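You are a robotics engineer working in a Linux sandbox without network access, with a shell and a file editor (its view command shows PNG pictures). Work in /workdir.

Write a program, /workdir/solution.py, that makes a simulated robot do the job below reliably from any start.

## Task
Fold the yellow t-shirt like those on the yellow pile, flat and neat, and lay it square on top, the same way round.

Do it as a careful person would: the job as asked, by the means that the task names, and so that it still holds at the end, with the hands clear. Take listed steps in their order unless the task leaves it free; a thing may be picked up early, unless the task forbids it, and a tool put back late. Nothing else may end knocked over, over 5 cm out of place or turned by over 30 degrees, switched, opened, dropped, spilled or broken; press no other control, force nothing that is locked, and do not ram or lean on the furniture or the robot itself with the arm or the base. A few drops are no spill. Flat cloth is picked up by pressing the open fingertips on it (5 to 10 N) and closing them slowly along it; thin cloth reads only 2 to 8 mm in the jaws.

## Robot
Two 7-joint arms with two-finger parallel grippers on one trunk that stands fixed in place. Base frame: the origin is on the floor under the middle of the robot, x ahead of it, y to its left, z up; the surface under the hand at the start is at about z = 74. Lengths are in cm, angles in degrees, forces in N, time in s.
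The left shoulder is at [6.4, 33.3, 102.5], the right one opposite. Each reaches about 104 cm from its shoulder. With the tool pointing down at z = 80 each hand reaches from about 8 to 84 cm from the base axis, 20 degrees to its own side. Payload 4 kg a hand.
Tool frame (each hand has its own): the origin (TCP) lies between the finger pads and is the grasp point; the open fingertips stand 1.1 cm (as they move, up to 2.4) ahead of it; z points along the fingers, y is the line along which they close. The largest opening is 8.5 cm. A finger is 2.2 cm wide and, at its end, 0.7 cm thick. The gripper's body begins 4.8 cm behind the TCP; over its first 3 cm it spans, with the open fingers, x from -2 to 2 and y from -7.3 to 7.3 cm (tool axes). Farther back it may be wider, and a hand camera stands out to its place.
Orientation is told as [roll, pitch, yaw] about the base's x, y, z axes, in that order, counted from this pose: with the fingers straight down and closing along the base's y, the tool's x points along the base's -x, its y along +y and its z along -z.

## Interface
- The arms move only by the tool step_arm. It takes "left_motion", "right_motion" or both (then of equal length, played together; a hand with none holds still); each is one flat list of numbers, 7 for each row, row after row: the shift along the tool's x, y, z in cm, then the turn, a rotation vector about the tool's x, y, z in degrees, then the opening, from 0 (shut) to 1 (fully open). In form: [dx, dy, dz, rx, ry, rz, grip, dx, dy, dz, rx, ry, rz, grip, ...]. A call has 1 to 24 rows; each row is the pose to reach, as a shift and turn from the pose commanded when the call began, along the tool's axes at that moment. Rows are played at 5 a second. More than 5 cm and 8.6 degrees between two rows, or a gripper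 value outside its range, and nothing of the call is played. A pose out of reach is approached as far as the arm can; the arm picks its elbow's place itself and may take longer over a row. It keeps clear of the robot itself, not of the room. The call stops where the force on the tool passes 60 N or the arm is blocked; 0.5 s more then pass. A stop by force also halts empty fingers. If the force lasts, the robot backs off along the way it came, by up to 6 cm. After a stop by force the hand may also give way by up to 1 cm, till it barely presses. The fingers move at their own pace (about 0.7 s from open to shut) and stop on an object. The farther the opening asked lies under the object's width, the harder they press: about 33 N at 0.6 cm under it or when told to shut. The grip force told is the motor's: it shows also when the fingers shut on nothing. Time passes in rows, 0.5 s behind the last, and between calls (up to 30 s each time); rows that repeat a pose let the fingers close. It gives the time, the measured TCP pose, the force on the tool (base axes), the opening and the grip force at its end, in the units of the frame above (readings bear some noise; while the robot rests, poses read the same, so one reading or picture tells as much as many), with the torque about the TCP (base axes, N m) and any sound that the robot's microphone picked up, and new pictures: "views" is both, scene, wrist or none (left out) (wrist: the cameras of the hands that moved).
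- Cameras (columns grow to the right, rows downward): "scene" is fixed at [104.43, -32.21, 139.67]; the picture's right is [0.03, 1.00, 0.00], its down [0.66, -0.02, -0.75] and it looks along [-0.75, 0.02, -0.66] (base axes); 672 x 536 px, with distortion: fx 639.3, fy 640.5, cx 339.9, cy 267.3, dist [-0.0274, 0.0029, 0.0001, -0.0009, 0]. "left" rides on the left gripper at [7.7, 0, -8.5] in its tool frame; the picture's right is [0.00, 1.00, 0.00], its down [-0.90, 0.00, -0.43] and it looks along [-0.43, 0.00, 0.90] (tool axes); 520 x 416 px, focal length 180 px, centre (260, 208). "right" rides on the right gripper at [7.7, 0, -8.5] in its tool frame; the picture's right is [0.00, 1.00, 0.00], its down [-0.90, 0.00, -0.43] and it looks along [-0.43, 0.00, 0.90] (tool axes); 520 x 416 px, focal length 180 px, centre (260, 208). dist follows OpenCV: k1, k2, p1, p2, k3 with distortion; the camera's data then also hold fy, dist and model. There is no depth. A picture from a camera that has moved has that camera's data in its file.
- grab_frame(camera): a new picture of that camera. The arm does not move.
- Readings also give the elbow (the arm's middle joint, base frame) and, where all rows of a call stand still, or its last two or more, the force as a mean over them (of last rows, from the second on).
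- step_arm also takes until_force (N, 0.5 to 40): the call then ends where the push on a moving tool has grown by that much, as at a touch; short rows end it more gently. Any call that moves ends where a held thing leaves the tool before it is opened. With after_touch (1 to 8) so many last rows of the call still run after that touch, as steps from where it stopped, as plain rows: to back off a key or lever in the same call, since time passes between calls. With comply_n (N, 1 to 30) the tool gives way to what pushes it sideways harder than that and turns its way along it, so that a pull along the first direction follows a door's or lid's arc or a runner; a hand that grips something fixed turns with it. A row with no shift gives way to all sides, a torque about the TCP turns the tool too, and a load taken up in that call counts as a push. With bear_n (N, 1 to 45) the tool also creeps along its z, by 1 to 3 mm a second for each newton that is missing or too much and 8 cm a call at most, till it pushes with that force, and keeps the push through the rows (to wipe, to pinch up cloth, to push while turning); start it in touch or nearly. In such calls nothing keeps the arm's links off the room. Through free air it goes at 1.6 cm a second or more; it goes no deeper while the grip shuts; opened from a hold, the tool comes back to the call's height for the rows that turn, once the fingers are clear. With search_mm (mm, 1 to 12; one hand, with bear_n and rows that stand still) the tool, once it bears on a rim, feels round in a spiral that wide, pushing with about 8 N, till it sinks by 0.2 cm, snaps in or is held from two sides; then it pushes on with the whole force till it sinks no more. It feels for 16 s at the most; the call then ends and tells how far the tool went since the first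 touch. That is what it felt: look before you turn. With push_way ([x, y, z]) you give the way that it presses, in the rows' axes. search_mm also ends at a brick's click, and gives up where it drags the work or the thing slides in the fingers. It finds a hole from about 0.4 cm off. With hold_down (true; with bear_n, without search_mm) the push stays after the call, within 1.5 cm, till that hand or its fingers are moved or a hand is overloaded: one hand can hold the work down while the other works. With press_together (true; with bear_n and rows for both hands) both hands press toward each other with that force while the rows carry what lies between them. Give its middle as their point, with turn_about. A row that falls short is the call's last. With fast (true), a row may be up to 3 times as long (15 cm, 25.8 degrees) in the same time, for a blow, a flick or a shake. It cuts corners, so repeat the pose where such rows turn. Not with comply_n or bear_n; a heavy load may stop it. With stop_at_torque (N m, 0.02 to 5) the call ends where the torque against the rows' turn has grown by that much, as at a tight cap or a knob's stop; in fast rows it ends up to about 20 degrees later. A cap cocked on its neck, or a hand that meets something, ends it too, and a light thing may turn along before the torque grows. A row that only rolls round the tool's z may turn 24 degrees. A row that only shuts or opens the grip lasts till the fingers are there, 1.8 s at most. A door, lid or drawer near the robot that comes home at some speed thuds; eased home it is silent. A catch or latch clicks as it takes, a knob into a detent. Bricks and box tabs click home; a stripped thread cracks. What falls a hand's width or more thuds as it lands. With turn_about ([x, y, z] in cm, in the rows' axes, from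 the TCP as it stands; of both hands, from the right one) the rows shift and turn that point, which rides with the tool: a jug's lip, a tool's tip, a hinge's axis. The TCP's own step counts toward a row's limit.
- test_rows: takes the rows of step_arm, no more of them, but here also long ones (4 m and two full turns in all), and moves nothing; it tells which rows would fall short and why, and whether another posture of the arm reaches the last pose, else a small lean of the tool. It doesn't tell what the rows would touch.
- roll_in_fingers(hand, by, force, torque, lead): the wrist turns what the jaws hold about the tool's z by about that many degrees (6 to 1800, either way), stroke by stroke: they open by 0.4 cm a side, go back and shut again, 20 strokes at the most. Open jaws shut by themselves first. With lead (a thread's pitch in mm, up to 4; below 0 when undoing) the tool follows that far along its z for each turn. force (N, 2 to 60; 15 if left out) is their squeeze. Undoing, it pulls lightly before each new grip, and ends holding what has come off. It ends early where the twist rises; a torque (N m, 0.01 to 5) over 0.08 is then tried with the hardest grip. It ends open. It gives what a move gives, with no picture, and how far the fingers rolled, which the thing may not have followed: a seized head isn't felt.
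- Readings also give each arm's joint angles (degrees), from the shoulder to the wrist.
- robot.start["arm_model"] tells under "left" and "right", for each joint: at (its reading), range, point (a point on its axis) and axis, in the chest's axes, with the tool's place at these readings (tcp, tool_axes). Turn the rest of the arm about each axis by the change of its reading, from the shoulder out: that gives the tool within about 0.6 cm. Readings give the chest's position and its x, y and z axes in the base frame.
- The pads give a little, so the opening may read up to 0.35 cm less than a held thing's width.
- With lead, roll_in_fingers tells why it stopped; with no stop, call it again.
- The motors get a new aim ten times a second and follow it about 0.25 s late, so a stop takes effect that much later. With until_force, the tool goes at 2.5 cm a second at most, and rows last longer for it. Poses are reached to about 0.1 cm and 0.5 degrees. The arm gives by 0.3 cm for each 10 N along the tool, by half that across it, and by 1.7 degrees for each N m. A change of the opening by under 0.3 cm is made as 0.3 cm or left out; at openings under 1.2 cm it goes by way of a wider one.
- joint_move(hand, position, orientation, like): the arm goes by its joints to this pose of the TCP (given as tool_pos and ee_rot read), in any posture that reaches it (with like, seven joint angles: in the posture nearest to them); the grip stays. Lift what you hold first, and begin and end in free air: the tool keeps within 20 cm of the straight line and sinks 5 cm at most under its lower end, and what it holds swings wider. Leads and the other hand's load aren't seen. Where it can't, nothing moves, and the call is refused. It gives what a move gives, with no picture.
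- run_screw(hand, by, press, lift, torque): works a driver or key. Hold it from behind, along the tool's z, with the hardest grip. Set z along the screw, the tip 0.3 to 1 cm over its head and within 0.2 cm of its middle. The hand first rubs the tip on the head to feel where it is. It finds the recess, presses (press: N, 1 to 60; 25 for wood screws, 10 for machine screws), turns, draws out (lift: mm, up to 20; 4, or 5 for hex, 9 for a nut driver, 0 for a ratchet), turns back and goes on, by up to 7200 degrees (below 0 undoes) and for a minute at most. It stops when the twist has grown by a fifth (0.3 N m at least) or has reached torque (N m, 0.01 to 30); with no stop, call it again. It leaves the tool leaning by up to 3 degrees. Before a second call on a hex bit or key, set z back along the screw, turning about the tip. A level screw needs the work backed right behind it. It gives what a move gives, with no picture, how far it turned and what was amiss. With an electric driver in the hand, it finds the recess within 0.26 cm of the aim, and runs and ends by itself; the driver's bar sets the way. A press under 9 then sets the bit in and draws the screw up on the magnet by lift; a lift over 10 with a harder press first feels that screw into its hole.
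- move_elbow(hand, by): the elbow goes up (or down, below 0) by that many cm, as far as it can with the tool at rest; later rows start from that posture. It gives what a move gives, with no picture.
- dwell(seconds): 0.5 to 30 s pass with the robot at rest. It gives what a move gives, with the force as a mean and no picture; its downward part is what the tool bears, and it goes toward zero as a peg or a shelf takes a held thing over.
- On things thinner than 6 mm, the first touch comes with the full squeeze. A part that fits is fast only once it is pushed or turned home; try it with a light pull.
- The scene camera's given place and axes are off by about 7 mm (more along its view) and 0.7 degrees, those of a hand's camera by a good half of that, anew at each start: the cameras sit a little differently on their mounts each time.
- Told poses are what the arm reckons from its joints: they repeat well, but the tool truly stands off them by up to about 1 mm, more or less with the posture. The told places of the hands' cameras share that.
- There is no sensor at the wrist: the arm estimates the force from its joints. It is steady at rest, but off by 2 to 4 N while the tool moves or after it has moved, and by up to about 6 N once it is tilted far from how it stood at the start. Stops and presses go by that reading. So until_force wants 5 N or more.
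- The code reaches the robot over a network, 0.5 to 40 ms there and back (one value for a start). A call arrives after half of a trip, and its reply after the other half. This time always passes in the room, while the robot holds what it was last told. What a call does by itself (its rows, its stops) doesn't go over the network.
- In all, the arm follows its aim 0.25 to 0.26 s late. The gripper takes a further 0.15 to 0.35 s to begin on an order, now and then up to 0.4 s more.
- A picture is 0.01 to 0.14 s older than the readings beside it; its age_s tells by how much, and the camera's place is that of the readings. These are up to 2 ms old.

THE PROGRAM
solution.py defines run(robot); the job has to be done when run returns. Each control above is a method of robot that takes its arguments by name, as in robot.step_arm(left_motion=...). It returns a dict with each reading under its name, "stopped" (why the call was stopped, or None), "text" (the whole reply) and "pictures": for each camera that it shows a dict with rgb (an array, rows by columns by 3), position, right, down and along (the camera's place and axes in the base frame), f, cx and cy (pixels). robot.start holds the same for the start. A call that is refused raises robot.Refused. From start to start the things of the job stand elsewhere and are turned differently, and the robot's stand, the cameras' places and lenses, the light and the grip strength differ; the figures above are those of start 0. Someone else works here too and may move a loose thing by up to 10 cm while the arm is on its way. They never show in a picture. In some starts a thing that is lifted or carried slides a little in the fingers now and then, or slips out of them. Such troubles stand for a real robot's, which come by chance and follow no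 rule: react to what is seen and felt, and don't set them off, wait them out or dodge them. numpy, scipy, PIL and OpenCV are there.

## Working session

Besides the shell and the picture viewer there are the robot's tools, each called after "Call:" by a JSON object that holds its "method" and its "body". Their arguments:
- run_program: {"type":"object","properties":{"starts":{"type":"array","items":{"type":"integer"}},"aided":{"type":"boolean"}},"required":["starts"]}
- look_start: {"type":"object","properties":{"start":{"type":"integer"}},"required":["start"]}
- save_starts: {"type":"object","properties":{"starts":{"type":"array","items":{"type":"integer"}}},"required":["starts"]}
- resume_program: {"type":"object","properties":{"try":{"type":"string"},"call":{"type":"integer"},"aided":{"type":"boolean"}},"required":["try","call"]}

Start 0 reads:
clock: 0.0
left_tool_pos: [37.52, -2.85, 110.27]
left_ee_rot: [-0.1, -0.1, 0.0]
left_force: [0.0, 0.0, 0.0]
left_torque: [0.0, 0.0, 0.0]
left_width: 8.53
left_grasp_force: 0.0
left_joint angles: [49.7, 22.6, 2.0, 67.5, -0.7, 89.7, 132.1]
left_elbow: [16.9, 20.98, 141.29]
right_tool_pos: [49.36, -56.8, 99.84]
right_ee_rot: [0.0, -0.1, 0.1]
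right_force: [0.0, 0.0, 0.0]
right_torque: [0.0, 0.0, 0.0]
right_width: 8.53
right_grasp_force: 0.1
right_joint angles: [-9.0, 29.1, 32.5, 80.3, -15.7, 75.0, -137.7]
right_elbow: [26.41, -36.9, 139.11]
chest position: [-0.01, -0.01, 102.46]
chest axes: [[1.0, 0.0, 0.0], [0.0, 1.0, 0.0], [0.0, 0.0, 1.0]]
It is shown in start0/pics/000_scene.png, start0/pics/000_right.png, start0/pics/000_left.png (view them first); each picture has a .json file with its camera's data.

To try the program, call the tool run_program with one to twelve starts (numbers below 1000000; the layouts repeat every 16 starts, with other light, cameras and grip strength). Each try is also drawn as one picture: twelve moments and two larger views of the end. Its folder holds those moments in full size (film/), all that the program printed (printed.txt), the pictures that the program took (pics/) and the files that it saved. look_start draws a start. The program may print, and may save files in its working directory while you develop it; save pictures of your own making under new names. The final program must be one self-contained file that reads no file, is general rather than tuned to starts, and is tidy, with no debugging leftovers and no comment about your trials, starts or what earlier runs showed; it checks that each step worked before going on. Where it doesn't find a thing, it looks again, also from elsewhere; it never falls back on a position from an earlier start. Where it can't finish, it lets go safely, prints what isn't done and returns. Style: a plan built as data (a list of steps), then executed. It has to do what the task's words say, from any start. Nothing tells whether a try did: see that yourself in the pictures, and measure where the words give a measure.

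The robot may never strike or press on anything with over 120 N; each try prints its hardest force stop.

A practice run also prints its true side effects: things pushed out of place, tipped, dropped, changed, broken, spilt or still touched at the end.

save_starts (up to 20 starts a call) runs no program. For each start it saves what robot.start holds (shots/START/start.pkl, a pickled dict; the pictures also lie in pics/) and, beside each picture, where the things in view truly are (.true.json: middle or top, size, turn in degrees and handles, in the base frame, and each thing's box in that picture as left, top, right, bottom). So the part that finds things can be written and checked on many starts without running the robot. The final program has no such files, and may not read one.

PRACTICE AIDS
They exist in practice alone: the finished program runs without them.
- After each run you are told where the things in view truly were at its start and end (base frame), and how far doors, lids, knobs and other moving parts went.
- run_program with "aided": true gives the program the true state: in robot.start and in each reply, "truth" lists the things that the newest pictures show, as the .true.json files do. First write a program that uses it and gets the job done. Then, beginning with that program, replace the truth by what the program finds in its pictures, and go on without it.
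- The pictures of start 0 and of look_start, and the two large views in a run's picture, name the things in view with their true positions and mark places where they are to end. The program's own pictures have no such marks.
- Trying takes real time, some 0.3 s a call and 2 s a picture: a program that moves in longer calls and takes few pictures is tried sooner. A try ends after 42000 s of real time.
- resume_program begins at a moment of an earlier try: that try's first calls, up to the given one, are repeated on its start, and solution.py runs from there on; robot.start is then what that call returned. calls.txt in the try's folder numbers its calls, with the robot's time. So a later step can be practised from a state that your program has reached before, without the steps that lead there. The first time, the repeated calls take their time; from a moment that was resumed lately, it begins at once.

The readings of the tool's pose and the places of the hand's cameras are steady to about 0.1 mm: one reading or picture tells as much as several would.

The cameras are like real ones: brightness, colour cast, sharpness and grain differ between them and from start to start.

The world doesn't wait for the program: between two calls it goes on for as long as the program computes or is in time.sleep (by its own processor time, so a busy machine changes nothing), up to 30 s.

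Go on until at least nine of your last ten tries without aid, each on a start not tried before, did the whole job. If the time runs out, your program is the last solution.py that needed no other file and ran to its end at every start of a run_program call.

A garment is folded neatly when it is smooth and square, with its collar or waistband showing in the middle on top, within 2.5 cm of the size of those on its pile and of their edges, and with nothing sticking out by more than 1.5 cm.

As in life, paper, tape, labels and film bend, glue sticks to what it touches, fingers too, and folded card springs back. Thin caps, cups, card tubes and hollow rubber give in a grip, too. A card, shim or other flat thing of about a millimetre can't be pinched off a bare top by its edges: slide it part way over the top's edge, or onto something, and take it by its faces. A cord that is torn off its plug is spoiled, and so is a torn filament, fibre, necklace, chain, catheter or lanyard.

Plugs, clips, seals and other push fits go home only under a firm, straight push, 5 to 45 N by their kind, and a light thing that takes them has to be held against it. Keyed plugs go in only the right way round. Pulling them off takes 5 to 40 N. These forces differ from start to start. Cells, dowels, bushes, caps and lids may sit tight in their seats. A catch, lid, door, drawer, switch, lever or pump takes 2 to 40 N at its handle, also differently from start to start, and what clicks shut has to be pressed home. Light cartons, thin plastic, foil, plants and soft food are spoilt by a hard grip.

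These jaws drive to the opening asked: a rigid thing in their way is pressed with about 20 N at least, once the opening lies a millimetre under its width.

```bash
cd /workdir; ls -laR . | head -50; cat start0/pics/*.json; nproc; python3 -c "import cv2, scipy, numpy; print(cv2.__version__, scipy.__version__, numpy.__version__)"
```

```text
.:
total 16
drwxr-xr-x  4 agent agent 4096 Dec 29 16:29 .
drwxr-xr-x 22 root  root  4096 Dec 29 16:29 ..
drwxr-xr-x  2 agent agent 4096 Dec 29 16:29 pics
drwxr-xr-x  3 agent agent 4096 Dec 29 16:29 start0

./pics:
total 8
drwxr-xr-x 2 agent agent 4096 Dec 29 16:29 .
drwxr-xr-x 4 agent agent 4096 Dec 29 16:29 ..

./start0:
total 12
drwxr-xr-x 3 agent agent 4096 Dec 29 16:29 .
drwxr-xr-x 4 agent agent 4096 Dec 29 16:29 ..
drwxr-xr-x 2 agent agent 4096 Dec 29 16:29 pics

./start0/pics:
total 976
drwxr-xr-x 2 agent agent   4096 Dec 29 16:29 .
drwxr-xr-x 3 agent agent   4096 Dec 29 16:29 ..
-rw-r--r-- 1 agent agent    192 Jan  1  1970 000_left.json
-rw-r--r-- 1 agent agent 326019 Jan  1  1970 000_left.png
-rw-r--r-- 1 agent agent    195 Jan  1  1970 000_right.json
-rw-r--r-- 1 agent agent 228669 Jan  1  1970 000_right.png
-rw-r--r-- 1 agent agent    276 Jan  1  1970 000_scene.json
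-rw-r--r-- 1 agent agent 421209 Jan  1  1970 000_scene.png
{"position": [29.71, -2.86, 118.66], "right": [0.0007, 1.0, -0.0012], "down": [0.9021, -0.0, 0.4315], "along": [0.4315, -0.0015, -0.9021], "f": 180.5, "cx": 260.0, "cy": 208.0, "age_s": 0.046}{"position": [41.72, -56.78, 108.32], "right": [-0.0007, 1.0, -0.0005], "down": [0.9025, 0.0008, 0.4307], "along": [0.4307, -0.0002, -0.9025], "f": 180.5, "cx": 260.0, "cy": 208.0, "age_s": 0.04}{"position": [104.43, -32.21, 139.67], "right": [0.0284, 0.9996, 0.0], "down": [0.6598, -0.0187, -0.7512], "along": [-0.7509, 0.0213, -0.6601], "f": 639.3, "cx": 339.9, "cy": 267.3, "fy": 640.5, "dist": [-0.0274, 0.0029, 0.0001, -0.0009, 0], "model": "radial", "age_s": 0.095}2
4.12.0 1.16.1 2.3.5
```

View /workdir/start0/pics/000_scene.png

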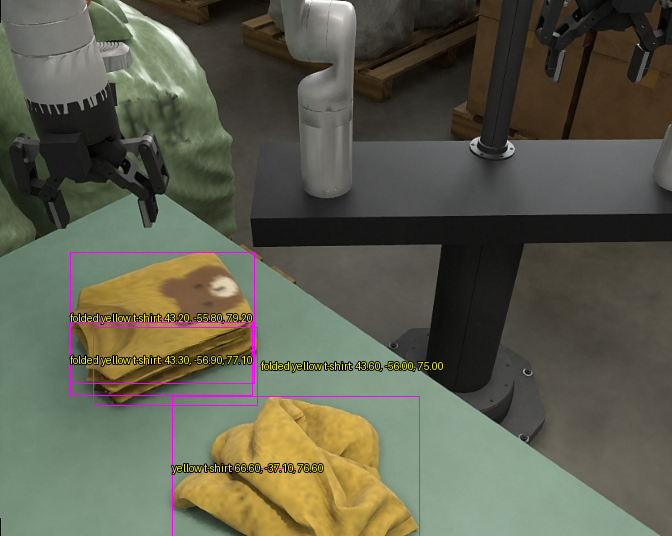

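View /workdir/start0/pics/000_right.png

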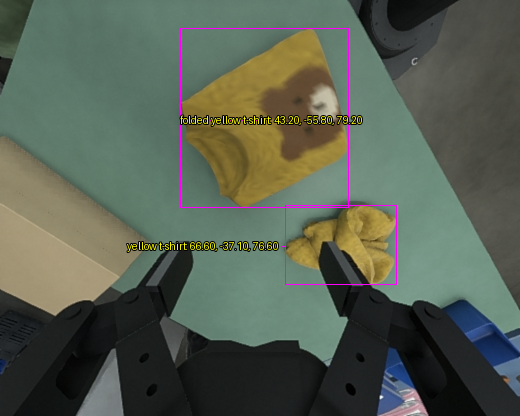

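View /workdir/start0/pics/000_left.png

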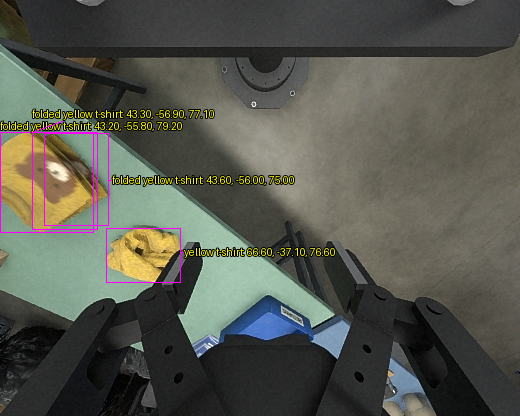

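Call:
{"method": "save_starts", "body": {"starts": [0,1,2,3,4,5,6,7,8,9,10,11,12,13,14,15]}}

```text
shots/0: start.pkl, pics/000_scene.true.json, pics/000_right.true.json, pics/000_left.true.json
shots/1: start.pkl, pics/000_scene.true.json, pics/000_right.true.json, pics/000_left.true.json
shots/2: start.pkl, pics/000_scene.true.json, pics/000_right.true.json, pics/000_left.true.json
shots/3: start.pkl, pics/000_scene.true.json, pics/000_right.true.json, pics/000_left.true.json
shots/4: start.pkl, pics/000_scene.true.json, pics/000_right.true.json, pics/000_left.true.json
shots/5: start.pkl, pics/000_scene.true.json, pics/000_right.true.json, pics/000_left.true.json
shots/6: start.pkl, pics/000_scene.true.json, pics/000_right.true.json, pics/000_left.true.json
shots/7: start.pkl, pics/000_scene.true.json, pics/000_right.true.json, pics/000_left.true.json
shots/8: start.pkl, pics/000_scene.true.json, pics/000_right.true.json, pics/000_left.true.json
shots/9: start.pkl, pics/000_scene.true.json, pics/000_right.true.json, pics/000_left.true.json
shots/10: start.pkl, pics/000_scene.true.json, pics/000_right.true.json, pics/000_left.true.json
shots/11: start.pkl, pics/000_scene.true.json, pics/000_right.true.json, pics/000_left.true.json
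shots/12: start.pkl, pics/000_scene.true.json, pics/000_right.true.json, pics/000_left.true.json
shots/13: start.pkl, pics/000_scene.true.json, pics/000_right.true.json, pics/000_left.true.json
shots/14: start.pkl, pics/000_scene.true.json, pics/000_right.true.json, pics/000_left.true.json
shots/15: start.pkl, pics/000_scene.true.json, pics/000_right.true.json, pics/000_left.true.json
```

```bash
cd /workdir; ls -R shots/0; cat shots/0/pics/*.true.json; echo; python3 -c "
import pickle
d=pickle.load(open('shots/0/start.pkl','rb'))
for k,v in d.items():
    if k=='pictures':
        for c,p in v.items(): print(c,{a:(b if a!='rgb' else b.shape) for a,b in p.items()})
    else: print(k,':',v)
"
python3 - <<'E'
from PIL import Image, ImageDraw
import pickle
for g in range(4):
    W=Image.new('RGB',(672+520*2,536*4))
    for j in range(4):
        s=g*4+j
        d=pickle.load(open(f'shots/{s}/start.pkl','rb'))
        x=0
        for c in ['scene','left','right']:
            im=Image.fromarray(d['pictures'][c]['rgb'])
            W.paste(im,(x,536*j)); x+=im.width
        ImageDraw.Draw(W).text((5,536*j+5),str(s),fill='red')
    W.save(f'/workdir/pics/sheet{g}.png')
E
```

```text
shots/0:
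pics
start.pkl

shots/0/pics:
000_left.json
000_left.png
000_left.true.json
000_right.json
000_right.png
000_right.true.json
000_scene.json
000_scene.png
000_scene.true.json
{"time_s": 0.0, "things": [{"name": "yellow t-shirt", "centre": [66.6, -37.1, 76.6], "corners": [[56.8, -39.4, 77.1], [68.9, -50.4, 74.7], [76.0, -30.5, 74.8], [60.0, -27.4, 74.5]], "top_z": 81.3, "own_corners": [[67.6, -38.7, 74.1], [68.5, -32.0, 74.1], [69.0, -27.9, 74.5], [67.3, -47.0, 74.1]], "lies_open": 0.24, "neck": [73.7, -28.0, 74.1], "box": [106, 228, 180, 282]}, {"name": "folded yellow t-shirt", "centre": [43.2, -55.8, 79.2], "size": [18.9, 22.9, 2.1], "yaw": -153.0, "tilt": 0, "foot_top_z": [78.2, 80.2], "box": [0, 132, 93, 232]}, {"name": "folded yellow t-shirt", "centre": [43.3, -56.9, 77.1], "size": [18.9, 22.9, 2.1], "yaw": -152.0, "tilt": 0, "foot_top_z": [75.8, 78.3], "box": [32, 132, 97, 229]}, {"name": "folded yellow t-shirt", "centre": [43.6, -56.0, 75.0], "size": [18.9, 22.9, 2.1], "yaw": -155.0, "tilt": 0, "foot_top_z": [73.8, 76.2], "box": [44, 133, 108, 225]}]}{"time_s": 0.0, "things": [{"name": "yellow t-shirt", "centre": [66.6, -37.1, 76.6], "corners": [[56.8, -39.4, 77.1], [68.9, -50.4, 74.7], [76.0, -30.5, 74.8], [60.0, -27.4, 74.5]], "top_z": 81.3, "own_corners": [[67.6, -38.7, 74.1], [68.5, -32.0, 74.1], [69.0, -27.9, 74.5], [67.3, -47.0, 74.1]], "lies_open": 0.24, "neck": [73.7, -28.0, 74.1], "box": [285, 205, 396, 284]}, {"name": "folded yellow t-shirt", "centre": [43.2, -55.8, 79.2], "size": [18.9, 22.9, 2.1], "yaw": -153.0, "tilt": 0, "foot_top_z": [78.2, 80.2], "box": [180, 28, 348, 207]}, {"name": "folded yellow t-shirt", "centre": [43.3, -56.9, 77.1], "size": [18.9, 22.9, 2.1], "yaw": -152.0, "tilt": 0, "foot_top_z": [75.8, 78.3]}, {"name": "folded yellow t-shirt",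 "centre": [43.6, -56.0, 75.0], "size": [18.9, 22.9, 2.1], "yaw": -155.0, "tilt": 0, "foot_top_z": [73.8, 76.2]}]}{"time_s": 0.0, "things": [{"name": "yellow t-shirt", "centre": [66.6, -37.1, 76.6], "corners": [[56.8, -39.4, 77.1], [68.9, -50.4, 74.7], [76.0, -30.5, 74.8], [60.0, -27.4, 74.5]], "top_z": 81.3, "own_corners": [[67.6, -38.7, 74.1], [68.5, -32.0, 74.1], [69.0, -27.9, 74.5], [67.3, -47.0, 74.1]], "lies_open": 0.24, "neck": [73.7, -28.0, 74.1], "box": [172, 396, 419, 541]}, {"name": "folded yellow t-shirt", "centre": [43.2, -55.8, 79.2], "size": [18.9, 22.9, 2.1], "yaw": -153.0, "tilt": 0, "foot_top_z": [78.2, 80.2], "box": [70, 252, 254, 383]}, {"name": "folded yellow t-shirt", "centre": [43.3, -56.9, 77.1], "size": [18.9, 22.9, 2.1], "yaw": -152.0, "tilt": 0, "foot_top_z": [75.8, 78.3], "box": [70, 322, 252, 395]}, {"name": "folded yellow t-shirt", "centre": [43.6, -56.0, 75.0], "size": [18.9, 22.9, 2.1], "yaw": -155.0, "tilt": 0, "foot_top_z": [73.8, 76.2], "box": [93, 327, 257, 405]}]}
stopped : None
text : clock: 0.0
left_tool_pos: [37.52, -2.85, 110.27]
left_ee_rot: [-0.1, -0.1, 0.0]
left_force: [0.0, 0.0, 0.0]
left_torque: [0.0, 0.0, 0.0]
left_width: 8.53
left_grasp_force: 0.0
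left_joint angles: [49.7, 22.6, 2.0, 67.5, -0.7, 89.7, 132.1]
left_elbow: [16.9, 20.98, 141.29]
right_tool_pos: [49.36, -56.8, 99.84]
right_ee_rot: [0.0, -0.1, 0.1]
right_force: [0.0, 0.0, 0.0]
right_torque: [0.0, 0.0, 0.0]
right_width: 8.53
right_grasp_force: 0.1
right_joint angles: [-9.0, 29.1, 32.5, 80.3, -15.7, 75.0, -137.7]
right_elbow: [26.41, -36.9, 139.11]
chest position: [-0.01, -0.01, 102.46]
chest axes: [[1.0, 0.0, 0.0], [0.0, 1.0, 0.0], [0.0, 0.0, 1.0]]
clock : 0.0
left_tool_pos : [37.52, -2.85, 110.27]
left_ee_rot : [-0.1, -0.1, 0.0]
left_force : [0.0, 0.0, 0.0]
left_torque : [0.0, 0.0, 0.0]
left_width : 8.53
left_grasp_force : 0.0
left_joint angles : [49.7, 22.6, 2.0, 67.5, -0.7, 89.7, 132.1]
left_elbow : [16.9, 20.98, 141.29]
right_tool_pos : [49.36, -56.8, 99.84]
right_ee_rot : [0.0, -0.1, 0.1]
right_force : [0.0, 0.0, 0.0]
right_torque : [0.0, 0.0, 0.0]
right_width : 8.53
right_grasp_force : 0.1
right_joint angles : [-9.0, 29.1, 32.5, 80.3, -15.7, 75.0, -137.7]
right_elbow : [26.41, -36.9, 139.11]
chest position : [-0.01, -0.01, 102.46]
chest axes : [[1.0, 0.0, 0.0], [0.0, 1.0, 0.0], [0.0, 0.0, 1.0]]
scene {'position': array([104.43, -32.21, 139.67]), 'right': array([0.0284, 0.9996, 0.    ]), 'down': array([ 0.6598, -0.0187, -0.7512]), 'along': array([-0.7509,  0.0213, -0.6601]), 'f': 639.3, 'cx': 339.9, 'cy': 267.3, 'fy': 640.5, 'dist': array([-0.0274,  0.0029,  0.0001, -0.0009,  0.    ]), 'model': 'radial', 'age_s': 0.095, 'rgb': (536, 672, 3)}
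right {'position': array([ 41.72, -56.78, 108.32]), 'right': array([-7.e-04,  1.e+00, -5.e-04]), 'down': array([9.025e-01, 8.000e-04, 4.307e-01]), 'along': array([ 4.307e-01, -2.000e-04, -9.025e-01]), 'f': 180.5, 'cx': 260.0, 'cy': 208.0, 'age_s': 0.04, 'rgb': (416, 520, 3)}
left {'position': array([ 29.71,  -2.86, 118.66]), 'right': array([ 7.0e-04,  1.0e+00, -1.2e-03]), 'down': array([ 0.9021, -0.    ,  0.4315]), 'along': array([ 0.4315, -0.0015, -0.9021]), 'f': 180.5, 'cx': 260.0, 'cy': 208.0, 'age_s': 0.046, 'rgb': (416, 520, 3)}
arm_model : {'left': {'at': [49.72, 22.63, 1.98, 67.53, -0.74, 89.7, 132.12], 'range': [[-175.0, 175.0], [-126.0, 126.0], [-175.0, 175.0], [2.0, 145.0], [-175.0, 175.0], [-117.0, 117.0], [-175.0, 175.0]], 'point': [[6.0, 33.0, -12.84], [6.41, 33.35, 0.0], [12.13, 27.58, 19.42], [16.89, 20.98, 38.83], [30.39, 5.09, 38.77], [37.48, -2.78, 38.74], [37.51, -2.82, 21.99]], 'axis': [[0.0, 0.0, -1.0], [0.7629, 0.6465, 0.0], [0.2488, -0.2936, 0.923], [0.7418, 0.6705, 0.0133], [0.6706, -0.7419, -0.0025], [0.7419, 0.6706, 0.0003], [0.002, -0.0017, -1.0]], 'slides': [False, False, False, False, False, False, False], 'tcp': [37.53, -2.85, 7.79], 'tool_axes': [[-1.0, 0.0002, -0.002], [0.0002, 1.0, -0.0017], [0.002, -0.0017, -1.0]]}, 'right': {'at': [-9.0, 29.12, 32.48, 80.34, -15.71, 74.97, -137.71], 'range': [[-175.0, 175.0], [-126.0, 126.0], [-175.0, 175.0], [2.0, 145.0], [-175.0, 175.0], [-117.0, 117.0], [-175.0, 175.0]], 'point': [[6.0, -33.0, -12.84], [5.92, -33.53, 0.0], [15.93, -35.76, 18.38], [26.42, -36.88, 36.59], [41.71, -49.93, 31.04], [49.3, -56.79, 28.31], [49.33, -56.79, 11.56]], 'axis': [[0.0, 0.0, 1.0], [0.1564, 0.9877, 0.0], [-0.4807, 0.0761, -0.8736], [0.5953, 0.7598, -0.2613], [-0.7154, 0.6493, 0.2582], [0.6721, 0.7405, 0.0002], [-0.0011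, 0.0007, 1.0]], 'slides': [False, False, False, False, False, False, False], 'tcp': [49.35, -56.8, -2.64], 'tool_axes': [[-1.0, -0.0011, -0.0011], [-0.0011, 1.0, -0.0007], [0.0011, -0.0007, -1.0]]}}
```

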